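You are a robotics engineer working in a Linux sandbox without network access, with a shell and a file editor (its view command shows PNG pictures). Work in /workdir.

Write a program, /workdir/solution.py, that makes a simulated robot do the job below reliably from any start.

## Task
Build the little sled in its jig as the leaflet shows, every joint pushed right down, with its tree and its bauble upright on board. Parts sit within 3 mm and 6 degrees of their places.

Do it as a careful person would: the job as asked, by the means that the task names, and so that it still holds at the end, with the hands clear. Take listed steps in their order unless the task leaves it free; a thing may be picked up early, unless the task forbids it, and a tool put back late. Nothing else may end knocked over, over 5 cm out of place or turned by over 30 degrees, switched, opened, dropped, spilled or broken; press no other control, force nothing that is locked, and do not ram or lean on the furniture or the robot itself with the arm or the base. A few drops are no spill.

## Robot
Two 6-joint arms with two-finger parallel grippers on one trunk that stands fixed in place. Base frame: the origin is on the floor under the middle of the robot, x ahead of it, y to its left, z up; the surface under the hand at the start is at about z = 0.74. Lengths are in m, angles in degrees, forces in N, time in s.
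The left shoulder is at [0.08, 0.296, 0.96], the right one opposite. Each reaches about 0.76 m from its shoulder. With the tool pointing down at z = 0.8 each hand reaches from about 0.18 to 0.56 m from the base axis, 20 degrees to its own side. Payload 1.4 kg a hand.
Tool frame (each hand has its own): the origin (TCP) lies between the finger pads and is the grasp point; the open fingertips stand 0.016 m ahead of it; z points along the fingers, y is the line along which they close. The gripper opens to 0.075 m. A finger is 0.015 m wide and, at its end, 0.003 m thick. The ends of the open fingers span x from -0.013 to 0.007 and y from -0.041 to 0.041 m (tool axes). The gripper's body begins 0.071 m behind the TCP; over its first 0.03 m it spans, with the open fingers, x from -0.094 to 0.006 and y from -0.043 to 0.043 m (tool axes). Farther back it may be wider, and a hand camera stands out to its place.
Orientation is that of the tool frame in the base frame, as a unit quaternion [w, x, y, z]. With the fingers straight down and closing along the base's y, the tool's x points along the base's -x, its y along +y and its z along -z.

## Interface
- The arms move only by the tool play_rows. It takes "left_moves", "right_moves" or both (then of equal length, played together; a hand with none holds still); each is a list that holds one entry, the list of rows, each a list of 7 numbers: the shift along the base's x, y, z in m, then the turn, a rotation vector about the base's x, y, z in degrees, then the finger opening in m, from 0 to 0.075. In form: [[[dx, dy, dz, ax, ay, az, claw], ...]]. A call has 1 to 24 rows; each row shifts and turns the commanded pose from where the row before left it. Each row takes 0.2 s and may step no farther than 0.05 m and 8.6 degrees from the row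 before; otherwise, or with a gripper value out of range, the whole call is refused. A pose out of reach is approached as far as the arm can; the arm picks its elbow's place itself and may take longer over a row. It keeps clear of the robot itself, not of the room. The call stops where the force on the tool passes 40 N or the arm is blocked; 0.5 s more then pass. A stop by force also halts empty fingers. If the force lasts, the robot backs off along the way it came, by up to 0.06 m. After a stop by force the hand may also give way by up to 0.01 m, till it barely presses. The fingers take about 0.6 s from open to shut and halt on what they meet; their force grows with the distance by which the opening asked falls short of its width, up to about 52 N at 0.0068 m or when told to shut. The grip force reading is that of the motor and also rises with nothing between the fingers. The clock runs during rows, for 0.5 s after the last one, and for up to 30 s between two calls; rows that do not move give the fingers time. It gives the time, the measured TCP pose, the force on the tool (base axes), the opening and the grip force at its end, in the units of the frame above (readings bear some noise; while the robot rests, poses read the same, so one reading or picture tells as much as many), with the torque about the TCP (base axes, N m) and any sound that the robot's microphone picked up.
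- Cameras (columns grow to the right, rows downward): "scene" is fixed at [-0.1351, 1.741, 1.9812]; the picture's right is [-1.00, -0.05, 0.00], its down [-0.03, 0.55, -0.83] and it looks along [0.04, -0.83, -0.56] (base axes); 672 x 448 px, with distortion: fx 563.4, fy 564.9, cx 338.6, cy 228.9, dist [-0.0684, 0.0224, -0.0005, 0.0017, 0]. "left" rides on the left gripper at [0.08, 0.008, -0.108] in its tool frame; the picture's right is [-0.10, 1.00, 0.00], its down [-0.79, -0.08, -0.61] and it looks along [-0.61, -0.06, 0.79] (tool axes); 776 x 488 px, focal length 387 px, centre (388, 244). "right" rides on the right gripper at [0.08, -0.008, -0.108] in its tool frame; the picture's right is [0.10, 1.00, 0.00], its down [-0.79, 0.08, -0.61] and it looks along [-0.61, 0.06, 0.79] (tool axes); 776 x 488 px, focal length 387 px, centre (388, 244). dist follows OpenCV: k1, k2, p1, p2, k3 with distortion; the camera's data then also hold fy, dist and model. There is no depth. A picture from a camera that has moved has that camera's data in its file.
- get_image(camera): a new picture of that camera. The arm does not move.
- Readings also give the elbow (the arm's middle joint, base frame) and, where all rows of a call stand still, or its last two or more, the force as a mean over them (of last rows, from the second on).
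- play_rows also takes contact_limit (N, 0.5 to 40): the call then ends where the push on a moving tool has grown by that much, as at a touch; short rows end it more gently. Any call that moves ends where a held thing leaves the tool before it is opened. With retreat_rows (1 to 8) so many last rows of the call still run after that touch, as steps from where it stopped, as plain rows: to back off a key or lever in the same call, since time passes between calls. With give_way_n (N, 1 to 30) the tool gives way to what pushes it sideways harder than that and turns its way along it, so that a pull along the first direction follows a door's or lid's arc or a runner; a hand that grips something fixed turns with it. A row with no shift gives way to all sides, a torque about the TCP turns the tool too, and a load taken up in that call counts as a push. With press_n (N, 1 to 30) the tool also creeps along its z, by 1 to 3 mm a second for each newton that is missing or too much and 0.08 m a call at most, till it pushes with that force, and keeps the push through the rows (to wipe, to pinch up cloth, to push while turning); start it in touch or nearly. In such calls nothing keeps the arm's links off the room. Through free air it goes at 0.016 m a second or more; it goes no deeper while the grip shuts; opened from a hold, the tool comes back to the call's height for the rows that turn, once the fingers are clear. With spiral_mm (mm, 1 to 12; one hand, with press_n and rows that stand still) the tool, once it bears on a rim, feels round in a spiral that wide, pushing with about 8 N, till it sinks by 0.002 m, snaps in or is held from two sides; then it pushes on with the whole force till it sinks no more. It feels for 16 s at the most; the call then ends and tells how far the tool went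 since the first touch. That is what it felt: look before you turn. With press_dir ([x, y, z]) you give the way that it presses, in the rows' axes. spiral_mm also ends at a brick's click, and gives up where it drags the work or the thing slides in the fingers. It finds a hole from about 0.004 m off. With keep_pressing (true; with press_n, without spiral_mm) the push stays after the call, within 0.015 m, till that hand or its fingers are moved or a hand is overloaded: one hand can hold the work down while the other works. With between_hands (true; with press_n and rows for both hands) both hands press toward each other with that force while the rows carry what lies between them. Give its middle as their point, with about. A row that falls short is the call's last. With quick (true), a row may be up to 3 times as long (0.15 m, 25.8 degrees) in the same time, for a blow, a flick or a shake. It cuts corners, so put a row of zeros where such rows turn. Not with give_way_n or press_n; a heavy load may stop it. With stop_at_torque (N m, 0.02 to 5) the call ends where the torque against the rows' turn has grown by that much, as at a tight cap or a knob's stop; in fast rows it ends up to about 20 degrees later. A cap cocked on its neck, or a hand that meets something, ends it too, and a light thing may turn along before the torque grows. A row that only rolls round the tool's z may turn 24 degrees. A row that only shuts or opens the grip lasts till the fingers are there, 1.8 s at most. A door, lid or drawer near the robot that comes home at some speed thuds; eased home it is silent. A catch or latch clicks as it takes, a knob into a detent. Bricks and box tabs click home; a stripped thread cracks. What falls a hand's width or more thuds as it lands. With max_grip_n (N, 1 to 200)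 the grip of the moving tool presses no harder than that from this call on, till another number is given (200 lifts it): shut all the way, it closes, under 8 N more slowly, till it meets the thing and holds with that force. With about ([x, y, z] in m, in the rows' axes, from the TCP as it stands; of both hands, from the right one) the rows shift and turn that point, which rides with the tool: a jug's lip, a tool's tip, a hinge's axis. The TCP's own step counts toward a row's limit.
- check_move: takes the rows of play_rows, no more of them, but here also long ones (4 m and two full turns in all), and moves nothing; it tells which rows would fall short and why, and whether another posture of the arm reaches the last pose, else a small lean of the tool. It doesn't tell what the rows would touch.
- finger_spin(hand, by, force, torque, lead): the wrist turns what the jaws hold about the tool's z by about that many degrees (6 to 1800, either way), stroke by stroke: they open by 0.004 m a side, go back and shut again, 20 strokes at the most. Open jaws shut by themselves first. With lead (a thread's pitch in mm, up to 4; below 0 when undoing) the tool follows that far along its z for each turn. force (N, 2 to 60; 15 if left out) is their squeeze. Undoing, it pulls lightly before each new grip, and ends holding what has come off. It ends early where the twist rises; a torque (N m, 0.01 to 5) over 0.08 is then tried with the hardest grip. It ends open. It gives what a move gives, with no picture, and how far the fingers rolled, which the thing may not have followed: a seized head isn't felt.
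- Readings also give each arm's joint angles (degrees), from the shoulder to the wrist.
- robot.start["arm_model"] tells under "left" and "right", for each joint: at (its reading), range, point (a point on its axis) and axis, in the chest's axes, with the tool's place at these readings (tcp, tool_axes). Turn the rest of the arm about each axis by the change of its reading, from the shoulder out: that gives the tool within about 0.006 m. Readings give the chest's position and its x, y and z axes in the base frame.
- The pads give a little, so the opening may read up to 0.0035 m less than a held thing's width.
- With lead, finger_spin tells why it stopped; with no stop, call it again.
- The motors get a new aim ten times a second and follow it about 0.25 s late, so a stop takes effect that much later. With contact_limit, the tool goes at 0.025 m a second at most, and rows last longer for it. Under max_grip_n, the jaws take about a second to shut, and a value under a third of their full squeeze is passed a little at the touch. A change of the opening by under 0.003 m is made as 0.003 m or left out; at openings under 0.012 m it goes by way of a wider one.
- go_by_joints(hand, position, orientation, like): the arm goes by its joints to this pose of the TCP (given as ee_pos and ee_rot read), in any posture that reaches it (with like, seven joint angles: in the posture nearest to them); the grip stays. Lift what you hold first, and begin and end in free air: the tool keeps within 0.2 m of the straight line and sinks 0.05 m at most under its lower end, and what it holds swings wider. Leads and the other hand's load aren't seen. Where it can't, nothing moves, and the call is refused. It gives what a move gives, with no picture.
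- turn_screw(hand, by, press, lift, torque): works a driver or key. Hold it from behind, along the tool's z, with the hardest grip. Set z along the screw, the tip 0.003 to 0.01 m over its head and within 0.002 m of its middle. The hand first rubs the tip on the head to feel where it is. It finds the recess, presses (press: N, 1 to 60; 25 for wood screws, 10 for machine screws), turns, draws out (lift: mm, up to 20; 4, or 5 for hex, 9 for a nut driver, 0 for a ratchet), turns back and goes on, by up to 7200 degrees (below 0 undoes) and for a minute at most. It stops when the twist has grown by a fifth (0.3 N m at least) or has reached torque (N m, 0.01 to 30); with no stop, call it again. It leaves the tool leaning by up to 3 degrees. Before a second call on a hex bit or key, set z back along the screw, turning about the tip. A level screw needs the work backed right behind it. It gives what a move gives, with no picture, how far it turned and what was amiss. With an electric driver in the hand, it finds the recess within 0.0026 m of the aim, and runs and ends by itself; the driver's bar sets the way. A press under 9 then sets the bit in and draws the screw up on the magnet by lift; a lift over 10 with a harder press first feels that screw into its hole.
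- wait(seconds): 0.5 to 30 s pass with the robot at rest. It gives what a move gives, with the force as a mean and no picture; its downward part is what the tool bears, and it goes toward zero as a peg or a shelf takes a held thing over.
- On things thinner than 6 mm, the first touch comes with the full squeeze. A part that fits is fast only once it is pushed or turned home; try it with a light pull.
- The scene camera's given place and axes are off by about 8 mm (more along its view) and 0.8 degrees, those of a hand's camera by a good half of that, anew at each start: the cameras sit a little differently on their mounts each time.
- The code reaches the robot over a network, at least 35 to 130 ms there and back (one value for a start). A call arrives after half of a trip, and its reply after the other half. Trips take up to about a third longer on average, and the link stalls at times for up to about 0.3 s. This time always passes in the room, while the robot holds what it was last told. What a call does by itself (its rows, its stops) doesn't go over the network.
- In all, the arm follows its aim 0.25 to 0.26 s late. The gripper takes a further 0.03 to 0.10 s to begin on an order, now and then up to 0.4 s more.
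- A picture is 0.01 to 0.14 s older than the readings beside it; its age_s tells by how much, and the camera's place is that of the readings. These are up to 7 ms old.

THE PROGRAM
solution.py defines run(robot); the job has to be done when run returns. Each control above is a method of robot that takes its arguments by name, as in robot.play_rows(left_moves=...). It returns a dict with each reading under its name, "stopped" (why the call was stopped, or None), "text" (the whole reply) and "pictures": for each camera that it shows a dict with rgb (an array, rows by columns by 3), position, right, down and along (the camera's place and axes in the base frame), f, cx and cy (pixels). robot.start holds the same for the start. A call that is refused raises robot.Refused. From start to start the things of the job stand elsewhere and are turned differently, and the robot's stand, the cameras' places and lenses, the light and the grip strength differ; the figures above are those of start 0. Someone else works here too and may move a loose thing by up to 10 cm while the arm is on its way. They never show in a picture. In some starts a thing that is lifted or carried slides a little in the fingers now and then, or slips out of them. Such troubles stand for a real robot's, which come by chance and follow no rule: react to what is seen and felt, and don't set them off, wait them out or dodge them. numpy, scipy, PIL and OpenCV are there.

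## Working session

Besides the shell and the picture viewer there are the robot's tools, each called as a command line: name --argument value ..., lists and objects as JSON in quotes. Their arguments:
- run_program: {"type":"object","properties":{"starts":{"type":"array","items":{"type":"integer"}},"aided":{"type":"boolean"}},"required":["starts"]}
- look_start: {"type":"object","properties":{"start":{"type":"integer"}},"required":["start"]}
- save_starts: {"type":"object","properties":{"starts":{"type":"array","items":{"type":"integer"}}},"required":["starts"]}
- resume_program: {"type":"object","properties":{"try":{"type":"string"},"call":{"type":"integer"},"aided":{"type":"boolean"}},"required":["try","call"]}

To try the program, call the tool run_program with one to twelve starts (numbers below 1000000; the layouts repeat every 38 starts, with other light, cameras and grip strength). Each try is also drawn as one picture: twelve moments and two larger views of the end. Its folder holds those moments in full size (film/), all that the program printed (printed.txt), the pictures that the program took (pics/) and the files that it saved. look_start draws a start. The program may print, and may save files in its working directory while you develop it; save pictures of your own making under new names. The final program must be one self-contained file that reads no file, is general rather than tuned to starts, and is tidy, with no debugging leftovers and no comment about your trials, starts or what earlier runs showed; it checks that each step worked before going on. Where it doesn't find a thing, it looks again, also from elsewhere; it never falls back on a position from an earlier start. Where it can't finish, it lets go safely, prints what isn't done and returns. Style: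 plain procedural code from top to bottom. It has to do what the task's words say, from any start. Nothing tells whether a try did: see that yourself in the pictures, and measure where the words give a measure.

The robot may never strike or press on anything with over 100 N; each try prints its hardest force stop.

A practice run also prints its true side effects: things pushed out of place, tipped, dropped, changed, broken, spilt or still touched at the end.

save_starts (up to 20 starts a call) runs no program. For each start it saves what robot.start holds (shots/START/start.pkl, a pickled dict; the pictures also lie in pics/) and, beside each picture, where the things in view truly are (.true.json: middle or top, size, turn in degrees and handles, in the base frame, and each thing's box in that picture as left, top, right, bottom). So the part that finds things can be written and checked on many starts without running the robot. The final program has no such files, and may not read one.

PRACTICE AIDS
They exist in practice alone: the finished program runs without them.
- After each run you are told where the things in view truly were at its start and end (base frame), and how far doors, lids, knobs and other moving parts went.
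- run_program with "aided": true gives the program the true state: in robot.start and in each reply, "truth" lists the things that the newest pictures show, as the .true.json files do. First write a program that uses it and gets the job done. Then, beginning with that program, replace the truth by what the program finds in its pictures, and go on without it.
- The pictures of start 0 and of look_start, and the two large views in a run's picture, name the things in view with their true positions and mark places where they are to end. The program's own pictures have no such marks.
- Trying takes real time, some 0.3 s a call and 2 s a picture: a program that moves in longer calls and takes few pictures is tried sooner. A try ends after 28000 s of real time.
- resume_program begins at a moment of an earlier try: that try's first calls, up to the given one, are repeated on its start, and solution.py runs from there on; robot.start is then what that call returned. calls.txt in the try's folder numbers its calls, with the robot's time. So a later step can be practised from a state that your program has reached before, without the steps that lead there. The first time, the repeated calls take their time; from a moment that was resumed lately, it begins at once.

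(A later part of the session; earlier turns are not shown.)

```bash
cd /workdir; ls; wc -l src/*.py exp/*.py dev/*.py; ls runs; ls runs/015_start3 | head -80
```

```text
build.py
dev
exp
pics
runs
shots
solution.py
src
start0
tab.py
tab2.py
   315 src/p1_shapes.py
   251 src/p2_vision.py
   194 src/p3_arms.py
   153 src/p4_routes.py
   135 src/p5_grasps.py
   277 src/p6_find.py
   129 src/p7_survey.py
   200 src/p8_hands.py
    54 src/p9_job.py
    23 exp/e1.py
    32 exp/e2.py
    35 exp/e3.py
     9 exp/e4.py
    22 exp/e5.py
    64 exp/e6.py
    21 exp/e7.py
     7 exp/e8.py
    78 dev/aid.py
    42 dev/ba.py
    29 dev/cache.py
   101 dev/core0.py
    32 dev/kin.py
    14 dev/lay.py
    41 dev/lib0.py
    13 dev/load.py
     6 dev/m.py
     4 dev/plan1.py
    42 dev/shapes0.py
    25 dev/t1.py
    24 dev/t10.py
    20 dev/t11.py
    11 dev/t12.py
    14 dev/t13.py
    23 dev/t2.py
    17 dev/t3.py
    19 dev/t4.py
    26 dev/t5.py
    11 dev/t6.py
    14 dev/t7.py
    41 dev/t8.py
    18 dev/t9.py
    25 dev/util.py
  2611 total
002_start1
004_start0
005_start11
006_start11
007_start2
008_start11
009_start11
010_start11
011_start11
012_start11
013_start11
014_start0
014_start10
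014_start13
014_start14
014_start19
014_start25
014_start3
014_start31
014_start34
014_start7
015_start3
bearer_1_end.jpg
bearer_1_in.jpg
bearer_1_over.jpg
bearer_2_end.jpg
bearer_2_in.jpg
bearer_2_over.jpg
calls.txt
film
film.png
log.pkl
pics
printed.txt
runner_1_end.jpg
runner_1_in.jpg
runner_1_over.jpg
runner_2_end.jpg
runner_2_in.jpg
runner_2_over.jpg
solution.py
wide_slat_end.jpg
wide_slat_in.jpg
wide_slat_over.jpg
```

```bash
cd /workdir; cat src/p1_shapes.py src/p2_vision.py
```

```text
"""Builds the little sled in its jig, in the order of the leaflet.

The hand cameras do all the measuring: the edges of known shapes are fitted to their pictures,
which places the hands, the loose parts and the part in the fingers relative to the jig.
World frame: the origin is on the table under the sled's deck, x to the sled's rear, z up.
Lengths are in metres (shapes are drawn in millimetres), angles in degrees.
"""
from itertools import islice, product

import cv2
import numpy as np
from scipy.linalg import block_diag
from scipy.optimize import least_squares
from scipy.spatial import cKDTree
from scipy.spatial.distance import cdist
from scipy.spatial.transform import Rotation

MM = 0.001
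UP = np.array([0.0, 0.0, 1.0])


# ---------------------------------------------------------------- poses

def turn(x=0.0, y=0.0, z=0.0):
    """Rotation matrix for a rotation vector in degrees."""
    return Rotation.from_rotvec([x, y, z], degrees=True).as_matrix()


def turn_of(R):
    return Rotation.from_matrix(R).as_rotvec(degrees=True)


def pose(p=(0, 0, 0), R=np.eye(3)):
    T = np.eye(4)
    T[:3, :3], T[:3, 3] = R, p
    return T


def at(x=0.0, y=0.0, z=0.0, yaw=0.0):
    """Level pose from millimetres and degrees."""
    return pose(np.array([x, y, z]) * MM, turn(z=yaw))


def inv(T):
    return np.linalg.inv(T)


def apply(T, points):
    return np.asarray(points) @ T[:3, :3].T + T[:3, 3]


def twist(v):
    """Pose for a small shift (m) and turn (degrees)."""
    return pose(v[:3], turn(*v[3:]))


def twist_of(T):
    return np.r_[T[:3, 3], turn_of(T[:3, :3])]


def shifted(T, shift):
    return pose(T[:3, 3] + shift, T[:3, :3])


def gap(A, B):
    """Shift and turn, in the outer axes, that take pose A to pose B."""
    return np.r_[B[:3, 3] - A[:3, 3], turn_of(B[:3, :3] @ A[:3, :3].T)]


def between(A, B, share):
    d = gap(A, B) * share
    return pose(A[:3, 3] + d[:3], turn(*d[3:]) @ A[:3, :3])


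def norm(v):
    return np.linalg.norm(v, axis=-1)


def unit(v):
    return v / (norm(v)[..., None] + 1e-12)


def heading(v):
    return np.degrees(np.arctan2(v[1], v[0]))


def spread(shift, angle, lift=None, tilt=None):
    """Standard deviations of a pose, from millimetres and degrees."""
    lift, tilt = shift if lift is None else lift, angle if tilt is None else tilt
    return np.array([shift * MM, shift * MM, lift * MM, tilt, tilt, angle]) + 1e-7


# ---------------------------------------------------------------- shapes
# A shape holds points on its edges, each with the edge's direction, the normals and finishes of
# its two faces and its kind, and a list of solids for occlusion and clearance.

BOARD, BOARD_SIDE, PLY, BURNT, RED, BLUE, YARN, GOLD, BLACK, PAPER = range(10)
TONE = np.array([0.7, 0.4, 0.55, 0.25, 0.55, 0.2, 0.55, 0.55, 0.2, 0.9])
RIDGE, GROOVE, SMOOTH = range(3)
AXES = {"z": np.eye(3), "y": turn(x=90), "x": np.array([[0.0, 0, 1], [1, 0, 0], [0, 1, 0]])}
CELLS_PER_MM = 4


def arc(x, y, radius, start, end, count, radius_y=None):
    a = np.radians(np.linspace(start, end, count))
    return list(zip(x + radius * np.cos(a), y + (radius_y or radius) * np.sin(a)))


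def disc(x, y, radius):
    return arc(x, y, radius, 0, 345, 24)


def rectangle(x, y, length, width, radius=0):
    corners = ((1, 1, 0), (-1, 1, 90), (-1, -1, 180), (1, -1, 270))
    return [point for sx, sy, a in corners
            for point in arc(x + sx * (length / 2 - radius), y + sy * (width / 2 - radius), radius, a, a + 90,
                             5 if radius else 1)]


def edge_rows(start, end, normal_a, normal_b, kind, finish_a, finish_b, step=2.0):
    start, end = np.array(start, float), np.array(end, float)
    count = int(norm(end - start) / step + 0.7)
    return [[*(start + (i + 0.5) / count * (end - start)), *unit(end - start), *normal_a, *normal_b,
             kind, finish_a, finish_b] for i in range(count)]


def make_shape(rows, solids=(), axis="z"):
    rows, A = np.array(rows).reshape(-1, 15), AXES[axis]
    return {"point": rows[:, :3] @ A.T * MM, "along": rows[:, 3:6] @ A.T, "a": rows[:, 6:9] @ A.T,
            "b": rows[:, 9:12] @ A.T, "kind": rows[:, 12].astype(int), "finish": rows[:, 13:].astype(int),
            "solids": list(solids)}


def solid(rings, low, high, axis="z"):
    """An extruded outline with holes, as a map of the signed distance to that outline."""
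    rings = [np.array(ring, float) for ring in rings]
    corner, far = rings[0].min(0) - 1, rings[0].max(0) + 1
    mask = np.zeros(((far - corner)[::-1] * CELLS_PER_MM + 2).astype(int), np.uint8)
    cv2.fillPoly(mask, [np.round((ring - corner) * CELLS_PER_MM * 16).astype(np.int32) for ring in rings], 1, shift=4)
    depth = cv2.distanceTransform(1 - mask, cv2.DIST_L2, 5) - cv2.distanceTransform(mask, cv2.DIST_L2, 5)
    return {"T": pose(R=AXES[axis]), "low": np.r_[corner, low] * MM, "high": np.r_[far, high] * MM,
            "depth": depth * (MM / CELLS_PER_MM)}


def prism(outline, low, high, axis, face, side, holes=(), ends=(0, 1), walls=True, filled=True):
    rows = []
    for index, ring in enumerate([outline, *holes]):
        P = np.array(ring, float)
        if (cv2.contourArea(P.astype(np.float32), True) > 0) == (index > 0):
            P = P[::-1]
        Q = np.roll(P, -1, 0)
        along = np.c_[unit(Q - P), np.zeros(len(P))]
        out = np.cross(along, UP)
        for i in range(len(P)):
            for end in ends:
                z = (low, high)[end]
                rows += edge_rows([*P[i], z], [*Q[i], z], UP * (2 * end - 1), out[i], RIDGE, face, side)
            if walls:
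                kind = SMOOTH if along[i] @ along[i - 1] > 0.85 else RIDGE if out[i - 1] @ along[i] < 0 else GROOVE
                rows += edge_rows([*P[i], low], [*P[i], high], out[i - 1], out[i], kind, side, side)
    return make_shape(rows, [solid([outline, *holes], low, high, axis)] if filled else [], axis)


def cone(low, high, radius_low, radius_high, finish, ends=(0, 1), slices=1):
    rows, ring = [], np.c_[arc(0, 0, 1, 0, 350, 36), np.zeros(36)]
    out = unit(unit(ring + np.roll(ring, -1, 0)) + UP * (radius_low - radius_high) / (high - low))
    rims = ring * radius_low + UP * low, ring * radius_high + UP * high
    for i in range(36):
        rows += edge_rows(rims[0][i], rims[1][i], out[i - 1], out[i], SMOOTH, finish, finish)
        for end in ends:
            rows += edge_rows(rims[end][i], rims[end][(i + 1) % 36], UP * (2 * end - 1), out[i], RIDGE, finish, finish,
                              step=1.5)
    z = np.linspace(low, high, slices + 1)
    radii = np.interp((z[1:] + z[:-1]) / 2, (low, high), (radius_low, radius_high))
    return make_shape(rows, [solid([disc(0, 0, r)], z[i], z[i + 1]) for i, r in enumerate(radii)])


def joined(*shapes):
    shape = {key: np.concatenate([s[key] for s in shapes]) for key in shapes[0] if key != "solids"}
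    return {**shape, "solids": [body for s in shapes for body in s["solids"]]}


def board(outline, height, holes=()):
    return joined(prism(outline, 0, height, "z", BOARD, BOARD_SIDE, holes, ends=(1,), walls=False),
                  prism(outline, 0, height, "z", BOARD_SIDE, PLY, ends=(0,), walls=False, filled=False))


def notch(middle, mouth, bottom):
    lip = mouth + 2.1 * np.sign(bottom - mouth)
    return [(middle + 6.2, mouth), (middle + 4.15, lip), (middle + 4.15, bottom),
            (middle - 4.15, bottom), (middle - 4.15, lip), (middle - 6.2, mouth)]


POST, BACK_POST, FORK, GAUGE, PEG = 52.5, 89.5, -115.5, 40.0, 42.0
TREE_HOLE, BAUBLE_HOLE, BALL = -28.0, 20.0, 22.5
FEET = [(55, 0), *notch(GAUGE, 0, 10), *notch(-GAUGE, 0, 10), (-55, 0)]


def runner_shape():
    outline = [(BACK_POST + 12.6, 0)]
    for x in (BACK_POST, POST, -POST):
        outline += [(x + 12.6, 12), (x + 12.6, 50), *notch(x, 50, 40), (x - 12.6, 50), (x - 16, 12)]
    outline += arc(-65.5, 56, 44, -99, -166.5, 8)[:-1] + arc(FORK, 56, 12.5, -55, 70, 8)
    outline += [(FORK + 4.25, 52), (FORK - 4.25, 52)] + arc(FORK, 56, 12.5, 110, 245, 8)
    return prism(outline + arc(-65.5, 56, 56, -168, -90, 11)[1:], -4, 4, "y", PLY, BURNT)


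def bearer_shape():
    pegs = [joined(prism(rectangle(0, y, 8, 8), 22, 29.5, "z", PLY, PLY, ends=()),
                   prism(rectangle(0, y, 5.5, 5.5), 29.5, 32, "z", PLY, PLY, ends=(1,), walls=False))
            for y in (-PEG, 0, PEG)]
    return joined(prism(FEET + [(-55, 22), (55, 22)], -4, 4, "x", PLY, BURNT), *pegs)


def slat_shape(width, finish, holes=()):
    holes = [rectangle(-POST, 0, 8.3, 8.3), rectangle(POST, 0, 8.3, 8.3), *holes]
    return prism(rectangle(0, 0, 155, width, 4.4), 0, 6, "z", finish, BURNT, holes)


def tow_bar_shape():
    ends = [joined(prism(disc(0, 0, 3.9), *sorted((s * 34, s * 46)), "y", PLY, PLY, ends=()),
                   prism(rectangle(0, 0, 15.8, 15.8), *sorted((s * 46, s * 58)), "y", RED, RED)) for s in (-1, 1)]
    return joined(prism(disc(0, 0, 6.6), -33.7, 33.7, "y", RED, RED), *ends)


def bauble_shape():
    """The origin is the middle of the ball; the ball's outline depends on the view and is added later."""
    shape = cone(21.5, 30, 6.3, 6.3, GOLD, ends=(1,))
    for z in np.arange(-BALL, BALL, 5):
        shape["solids"].append(solid([disc(0, 0, np.sqrt(BALL ** 2 - (z + 2.5) ** 2) - 0.8)], z, z + 5))
    shape["solids"].append(solid([disc(0, 0, 1.5)], 30, 41))
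    return {**shape, "ball": BALL * MM}


def jig_shape():
    slots = [rectangle(3.8, y, 197.2, 8.2) for y in (-GAUGE, GAUGE)]
    arrow = [(-86, 0), (-66, -17.5), (-66, -6), (-50, -6), (-50, 6), (-66, 6), (-66, 17.5)]
    return joined(board(rectangle(-3, 0, 246.1, 136.2, 5), 16, slots),
                  prism(arrow, 16, 16.1, "z", BURNT, BOARD, ends=(1,), walls=False, filled=False))


def rack_shape():
    slots = [rectangle(x, 42, 9.4, 111.8) for x in (65, -15, -85)] + [rectangle(6.5, y, 197.5, 9.4) for y in (-85, -40)]
    return board(rectangle(0, 0, 241, 211, 5), 11, slots)


def slat_rest_shape():
    rails = [prism(rectangle(x, 0, 8, 170), 4, 13, "z", BOARD, BOARD_SIDE, ends=(1,)) for x in (-39, 39)]
    return joined(board(rectangle(0, 0, 130, 170), 4), *rails)


def leaflet_shape():
    """The leaflet leans back on its stand; the origin is the middle of its foot."""
    corners, face = [(0, -210, 4), (0, 210, 4), (150, 210, 265), (150, -210, 265)], unit(np.array([-261.0, 0, 150]))
    rows = [row for a, b in zip(corners, corners[1:] + corners[:1])
            for row in edge_rows(a, b, face, unit(np.cross(np.subtract(b, a), face)), RIDGE, PAPER, PAPER, 8)]
    return make_shape(rows, [solid([[(-2, 0), (150, 265), (190, 0)]], -210, 210, "y")])


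def make_shapes():
    return {
        "leaflet": leaflet_shape(),
        "jig": jig_shape(), "rack": rack_shape(), "slat rest": slat_rest_shape(),
        "ornament rack": board(rectangle(0, 0, 58, 138, 4), 16, [disc(0, 38, 12), disc(0, -40, 4)]),
        "runner": runner_shape(), "bearer": bearer_shape(),
        "wide slat": slat_shape(32, PLY, [disc(TREE_HOLE, 0, 3.2), disc(BAUBLE_HOLE, 0, 10.3)]),
        "narrow slat": slat_shape(20, RED),
        "backrest": prism(FEET + arc(0, 49.6, 55, 180, 0, 25, 30.4), -4, 4, "x", RED, BURNT),
        "tow bar": tow_bar_shape(),
        "tree": joined(cone(0, 11, 3, 3, PLY, ends=(0,)), cone(11, 22, 10.5, 10.5, BURNT, ends=(0,)),
                       cone(22, 75, 14, 3.2, YARN, slices=6)),
        "bauble": bauble_shape(),
    }


def depth_at(body, xy):
    cell = ((xy - body["low"][:2]) * (CELLS_PER_MM / MM) + 0.5).astype(int)
    rows, columns = body["depth"].shape
    return body["depth"][cell[..., 1].clip(0, rows - 1), cell[..., 0].clip(0, columns - 1)]


def bounds_of(shape):
    corners = np.array([body["T"][:3, :3] @ body[end] for body in shape["solids"] for end in ("low", "high")])
    return corners.min(0), corners.max(0)


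def distance_to(shape, T, points, limit=0.04):
    """Signed distance from points to a shape at pose T, up to a limit."""
    result, local = np.full(len(points), limit), apply(inv(T), points)
    low, high = bounds_of(shape)
    near = np.flatnonzero(((local > low - limit) & (local < high + limit)).all(1))
    for body in shape["solids"] if len(near) else ():
        P = local[near] @ body["T"][:3, :3]
        beyond = np.maximum(body["low"] - P, P - body["high"])
        flat, outside = depth_at(body, P[:, :2]), norm(beyond[:, :2].clip(0))
        d = np.c_[np.where(outside > 0, np.hypot(flat, outside), flat), beyond[:, 2]]
        result[near] = np.minimum(result[near], norm(d.clip(0)) + d.max(1).clip(None, 0))
    return result


def hidden_by(shape, T, points):
    """Which points (camera frame) lie behind or inside a shape at pose T."""
    hidden, steps = np.zeros(len(points), bool), (np.arange(20) + 0.5) / 20
    for body in shape["solids"]:
        M = inv(T @ body["T"])
        eye, ray = M[:3, 3], points @ M[:3, :3].T + 1e-12
        t0, t1 = (body["low"] + 0.15 * MM - eye) / ray, (body["high"] - 0.15 * MM - eye) / ray
        enter, leave = np.minimum(t0, t1).max(1).clip(0), np.maximum(t0, t1).min(1).clip(None, 0.998)
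        k = np.flatnonzero((enter < leave) & ~hidden)
        if not len(k):
            continue
        t = enter[k, None] + (leave - enter)[k, None] * steps
        hidden[k] = (depth_at(body, eye[:2] + t[..., None] * ray[k, None, :2]) < -0.4 * MM).any(1)
    return hidden


# ---------------------------------------------------------------- what the program knows
# THINGS: name -> kind, world pose "T", its uncertainty "sd", and for a held thing "hand" and its
# pose "in_hand". ARMS: hand -> arm model, calibration, last readings and the grip's world pose "T".

SHAPES, THINGS, ARMS, STATE = {}, {}, {}, {}
HANDS = ("left", "right")


def other_than(hand):
    return HANDS[1 - HANDS.index(hand)]


def add_thing(name, kind, T, sd):
    THINGS[name] = {"kind": kind, "shape": SHAPES[kind], "T": T, "sd": sd, "hand": None}


def place_of(name):
    thing = THINGS[name]
    return ARMS[thing["hand"]]["T"] @ thing["in_hand"] if thing["hand"] else thing["T"]


# ---------------------------------------------------------------- the gripper, in its own frame
# The origin lies between the pads, 16 mm behind the middle of the fingertips; the axes are the tool's.

FINGER_Z = np.array([16, 10.5, 2, -6, -14, -20.6, -27, -37.8, -47, -62])
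FINGER_THICKNESS = np.array([2.8, 4.1, 5.55, 6.95, 8.85, 11.65, 14.2, 18.75, 22.85, 26])


def finger_back(z):
    return -5 - (16 - z) * 0.933


def finger_shape(width):
    """The fingers' edges that the hand's own camera sees against the background."""
    rows = []
    for s in (-1, 1):
        y, inward = s * width / MM / 2, np.array([0, -s, 0])
        rows += edge_rows((5, y, 16), (-5, y, 16), inward, UP, RIDGE, BLACK, BLACK, 1)
        rows += edge_rows((-5, y, 16), (finger_back(-4), y, -4), inward, (-0.73, 0, 0.68), RIDGE, BLACK, BLACK, 1)
        outer = np.c_[np.full(8, 5), y + s * FINGER_THICKNESS[:8], FINGER_Z[:8]]
        for a, b in zip(outer, outer[1:]):
            rows += edge_rows(a, b, (1, 0, 0), -inward, RIDGE, BLACK, BLACK, 1)
        rows += edge_rows((5, y, 16), outer[0], (1, 0, 0), UP, RIDGE, BLACK, BLACK, 0.5)
    return make_shape(rows)


def gripper_balls(width):
    """Centres and radii of balls that cover the fingers, the gripper's body and its camera."""
    balls = []
    for z in (14.5, 11, 7, 2, -3, -9, -16, -24, -33, -43, -54):
        r = np.interp(-z, -FINGER_Z, FINGER_THICKNESS) / 2
        back = finger_back(z) + 0.4 * r - 2
        for x in np.linspace(7 - r, back, int((7 - r - back) / max(r * 1.3, 3.5)) + 2):
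            balls += [(x, s * (width / MM / 2 + r), z, r) for s in (-1, 1)]
    reach = max(33, width / MM / 2 + 20)
    balls += [(x, y, z, 12) for x in np.linspace(-84, -4, 6) for y in np.linspace(-reach, reach, 7) for z in (-76, -92)]
    balls += [(-44, 0, z, 36) for z in (-115, -140, -165, -190)]
    balls += [(x, 0, -118, 9) for x in range(0, 80, 12)] + [(86, y, -117, 17) for y in (-16, 0, 16)]
    return np.array(balls) * MM


# ---------------------------------------------------------------- pictures

def pixels(view, points):
    return points[..., :2] / points[..., 2:].clip(0.005) * view["f"] + view["centre"]


def camera_of(view):
    """World pose of the camera; the view follows its arm's pose while that arm has not moved."""
    return view["T"] @ ARMS[view["hand"]]["camera"]


def mask_fingers(view, margin=4):
    to_camera, mask = inv(ARMS[view["hand"]]["camera"]), np.zeros(view["rgb"].shape[:2], np.uint8)
    for s in (-1, 1):
        y = s * view["width"] / MM / 2
        for i in range(len(FINGER_Z) - 1):
            corners = [(x, y + s * t, FINGER_Z[k]) for k in (i, i + 1)
                       for x, t in ((5, 0), (5, FINGER_THICKNESS[k]), (finger_back(FINGER_Z[k]), min(FINGER_Z[k], 0) / 15))]
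            uv = pixels(view, apply(to_camera, np.array(corners) * MM))
            cv2.fillConvexPoly(mask, cv2.convexHull(uv.round().astype(np.int32)), 1)
    base = pixels(view, apply(to_camera, np.array([(5, -70, -52), (5, 70, -52), (5, 70, -90), (5, -70, -90)]) * MM))
    cv2.fillConvexPoly(mask, base.round().astype(np.int32), 1)
    view["free"] = cv2.dilate(mask, np.ones((2 * margin + 1, 2 * margin + 1), np.uint8)) == 0


def make_view(hand, picture):
    arm = ARMS[hand]
    view = {"hand": hand, "rgb": picture["rgb"], "f": picture["f"], "T": arm["T"], "width": arm["width"],
            "centre": np.array([picture["cx"], picture["cy"]]) - 0.5, "joints": arm["joints"],
            "other": ARMS[other_than(hand)]["T"],
            "smooth": cv2.GaussianBlur(np.sqrt(picture["rgb"].astype(np.float32) / 255), (0, 0), 0.7)}
    mask_fingers(view)
    return view


def ball_outline(radius, centre, count=90):
    """The rim of a ball (or of a stack of them) as a camera sees it: points, directions and outward normals."""
    centre, a = centre[..., None, :], np.linspace(0, 2 * np.pi, count, endpoint=False)[:, None]
    sight, ratio = unit(centre), (radius / norm(centre)[..., None]).clip(0, 0.9)
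    u = unit(np.cross(sight, (0, 1, 0)))
    out = np.cos(a) * u + np.sin(a) * np.cross(sight, u)
    return centre - sight * radius * ratio + out * radius * np.sqrt(1 - ratio ** 2), np.cross(sight, out), out


def visible_edges(view, shape, T, blockers=(), masked=True):
    """The edge points in view of a shape at T (camera frame): points, picture normals, brighter side."""
    P, R = apply(T, shape["point"]), T[:3, :3]
    a, b, along = shape["a"] @ R.T, shape["b"] @ R.T, shape["along"] @ R.T
    sees_a, sees_b = (a * P).sum(1) < 0, (b * P).sum(1) < 0
    keep = np.choose(shape["kind"], [sees_a | sees_b, sees_a & sees_b, sees_a ^ sees_b])
    both, tone = sees_a & sees_b, TONE[shape["finish"]]
    rise = np.where(both, tone[:, 1] - tone[:, 0], 0.47 - np.where(sees_a, tone[:, 0], tone[:, 1]))
    toward = np.where(both[:, None], b - a, a + b) * (np.sign(rise) * (abs(rise) > 0.15))[:, None]
    P, along, toward = P[keep], along[keep], toward[keep]
    if "ball" in shape:
        P, along, toward = ball_outline(shape["ball"], T[:3, 3])
    k = np.flatnonzero(P[:, 2] > 0.03)
    uv, size = pixels(view, P[k]), np.array(view["free"].shape[::-1])
    k = k[((uv > 3) & (uv < size - 4)).all(1)]
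    if masked:
        uv = pixels(view, P[k]).round().astype(int)
        k = k[view["free"][uv[:, 1], uv[:, 0]]]
    for other, T_other in [(shape, T), *blockers]:
        k = k[~hidden_by(other, T_other, P[k])] if len(k) else k
    k = k[norm(np.cross(unit(P[k]), along[k])) > 0.25]
    P, uv = P[k], pixels(view, P[k])
    normal = unit(pixels(view, P + along[k] * MM) - uv)[:, ::-1] * (-1, 1)
    return P, normal, np.sign(((pixels(view, P + toward[k] * MM) - uv) * normal).sum(1))


def edge_peaks(view, uv, normal, brighter, reach, keep=5):
    """Offsets (px) and strengths (0 to 1) of the strongest edges along each normal."""
    s, profile = np.arange(-reach - 1, reach + 1.1, 0.5), 0
    for aside in (-1.5, 0, 1.5):
        q = (uv[:, None] + aside * normal[:, None, ::-1] * (1, -1) + s[:, None] * normal[:, None]).astype(np.float32)
        profile = profile + cv2.remap(view["smooth"], q[..., 0], q[..., 1], cv2.INTER_LINEAR,
                                      borderMode=cv2.BORDER_REPLICATE) / 3
    step = profile[:, 2:] - profile[:, :-2]
    slope = norm(step)
    before, here, after = slope[:, :-2], slope[:, 1:-1], slope[:, 2:]
    strength = ((here >= after) & (here > before)) * np.clip((here - 0.008) / 0.03, 0, 1)
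    strength *= np.where(step[:, 1:-1, 0] * brighter[:, None] < 0, 0.15, 1)
    offset = s[2:-2] + 0.25 * ((before - after) / np.minimum(before - 2 * here + after, -1e-9)).clip(-1, 1)
    best = np.argsort(-strength * (1 + here), 1)[:, :keep]
    return np.take_along_axis(offset, best, 1), np.take_along_axis(strength, best, 1)


def pixel_rows(view, P, normal, frame):
    """How far each edge point moves along its normal per twist (m, degrees) of a frame (camera axes)."""
    g = np.c_[normal, -(normal * P[:, :2]).sum(1) / P[:, 2]] * (view["f"] / P[:, 2:])
    return np.c_[g @ frame[:3, :3], np.radians(np.cross(P - frame[:3, 3], g) @ frame[:3, :3])]


def solve_edges(rows, offset, strength, prior, so_far, widths):
    """The twists that draw the edge points onto the peaks: step, inlier weights, information."""
    step = np.zeros(len(prior))
    for width in widths:
        pull = strength * np.exp(-0.5 * ((offset - (rows @ step)[:, None]) / width) ** 2)
        total = pull.sum(1)
        target, weight = (pull * offset).sum(1) / (total + 1e-12), total / (total + 0.15)
        weighted = rows.T * (weight / (8 * width ** 2))
        information = weighted @ rows
        step = np.linalg.solve(information + prior, weighted @ target - prior @ so_far)
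    return step, np.minimum(total * 1.5, 1), information


WIDE = ((26, (12, 10, 8, 8)), (16, (7, 6, 5, 4)), (10, (4, 3, 2.5, 2)), (5, (1.5, 1.2, 1, 1)), (3, (1, 0.8, 0.8)))
NEAR, FINE = WIDE[2:], WIDE[3:]


def fit_camera_mount(hand, views):
    """Places the camera on its gripper from the outline of the fingers."""
    arm, so_far, prior = ARMS[hand], np.zeros(6), np.diag(spread(4, 0.4) ** -2)
    for reach, widths in WIDE[:1] + WIDE:
        rows, peaks, T = [], [], inv(arm["camera"])
        for view in views:
            P, normal, brighter = visible_edges(view, finger_shape(view["width"]), T, masked=False)
            rows.append(-pixel_rows(view, P, normal, np.eye(4)))
            peaks.append(edge_peaks(view, pixels(view, P), normal, brighter, reach))
        step, inlier, _ = solve_edges(np.vstack(rows), *np.concatenate(peaks, 1), prior, so_far, widths)
        arm["camera"], so_far = arm["camera"] @ twist(step), so_far + step
    for view in views:
        mask_fingers(view)
    return inlier.mean()


def edges_in_sight(view, name, places, grips):
    """The edge points of a thing that neither other things nor the other gripper hide."""
    to_camera, other = inv(camera_of(view)), other_than(view["hand"])
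    scene = {n: (THINGS[n]["shape"], to_camera @ T) for n, T in places.items()}
    P, normal, brighter = visible_edges(view, *scene[name], [scene[n] for n in scene if n != name])
    k = ~behind_gripper(other, to_camera @ grips.get(other, view["other"]), P)
    return P[k], normal[k], brighter[k]


def fit(views, names, stages=NEAR):
    """Moves the views and the named things, within their uncertainties, till the edges match the
    pictures. Returns for each thing the share of its edge points that match, and their number."""
    column = [slice(6 * i, 6 * i + 6) for i in range(len(views) + len(names))]
    of_thing, of_hand = dict(zip(names, column[len(views):])), {v["hand"]: c for v, c in zip(views, column)}
    prior = block_diag(*[inv(view["prior"]) for view in views], *[np.diag(THINGS[name]["sd"] ** -2) for name in names])
    so_far, result = np.zeros(len(prior)), {name: (0.0, 0) for name in names}
    for reach, widths in stages:
        rows, peaks, owners = [], [], []
        grips = {view["hand"]: view["T"] for view in views if view["joints"] is ARMS[view["hand"]]["joints"]}
        places = {name: grips.get(t["hand"], ARMS[t["hand"]]["T"]) @ t["in_hand"] if t["hand"] else t["T"]
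                  for name, t in THINGS.items()}
        for (view, of_view), name in product(zip(views, column), names):
            P, normal, brighter = edges_in_sight(view, name, places, grips if view["hand"] in grips else {})
            if len(P) < 5:
                continue
            holder, to_camera, J = THINGS[name]["hand"], inv(camera_of(view)), np.zeros((len(P), len(prior)))
            frame = places[name] @ inv(THINGS[name]["in_hand"]) if holder else pose(places[name][:3, 3])
            J[:, of_thing[name]] = pixel_rows(view, P, normal, to_camera @ frame)
            if holder in of_hand:
                J[:, of_hand[holder]] = J[:, of_thing[name]]
            J[:, of_view] -= pixel_rows(view, P, normal, to_camera @ view["T"])
            rows.append(J)
            peaks.append(edge_peaks(view, pixels(view, P), normal, brighter, reach))
            owners += [name] * len(P)
        if not rows:
            return result
        step, inlier, information = solve_edges(np.vstack(rows), *np.concatenate(peaks, 1), prior, so_far, widths)
        so_far += step
        for view, of_view in zip(views, column):
            view["T"] = view["T"] @ twist(step[of_view])
        for name in names:
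            thing, move = THINGS[name], twist(step[of_thing[name]])
            if thing["hand"]:
                thing["in_hand"] = move @ thing["in_hand"]
            else:
                thing["T"] = pose(thing["T"][:3, 3]) @ move @ pose(R=thing["T"][:3, :3])
    covariance = inv(information + prior)
    for view, of_view in zip(views, column):
        view["covariance"] = covariance[of_view, of_view]
    for name in names:
        mine = inlier[np.array(owners) == name]
        result[name] = (mine.mean() if len(mine) else 0.0, len(mine))
    return result


def behind_gripper(hand, T, points):
    """Which points (camera frame) the gripper at T hides."""
    balls = gripper_balls(ARMS[hand]["width"])
    centres, distance = apply(T, balls[:, :3]), norm(points)[:, None]
    along = np.clip(unit(points) @ centres.T, 0, distance)
    miss = (centres ** 2).sum(1) - 2 * along * (unit(points) @ centres.T) + along ** 2
    return (miss < (balls[:, 3] + 1.2 * MM) ** 2).any(1)
```

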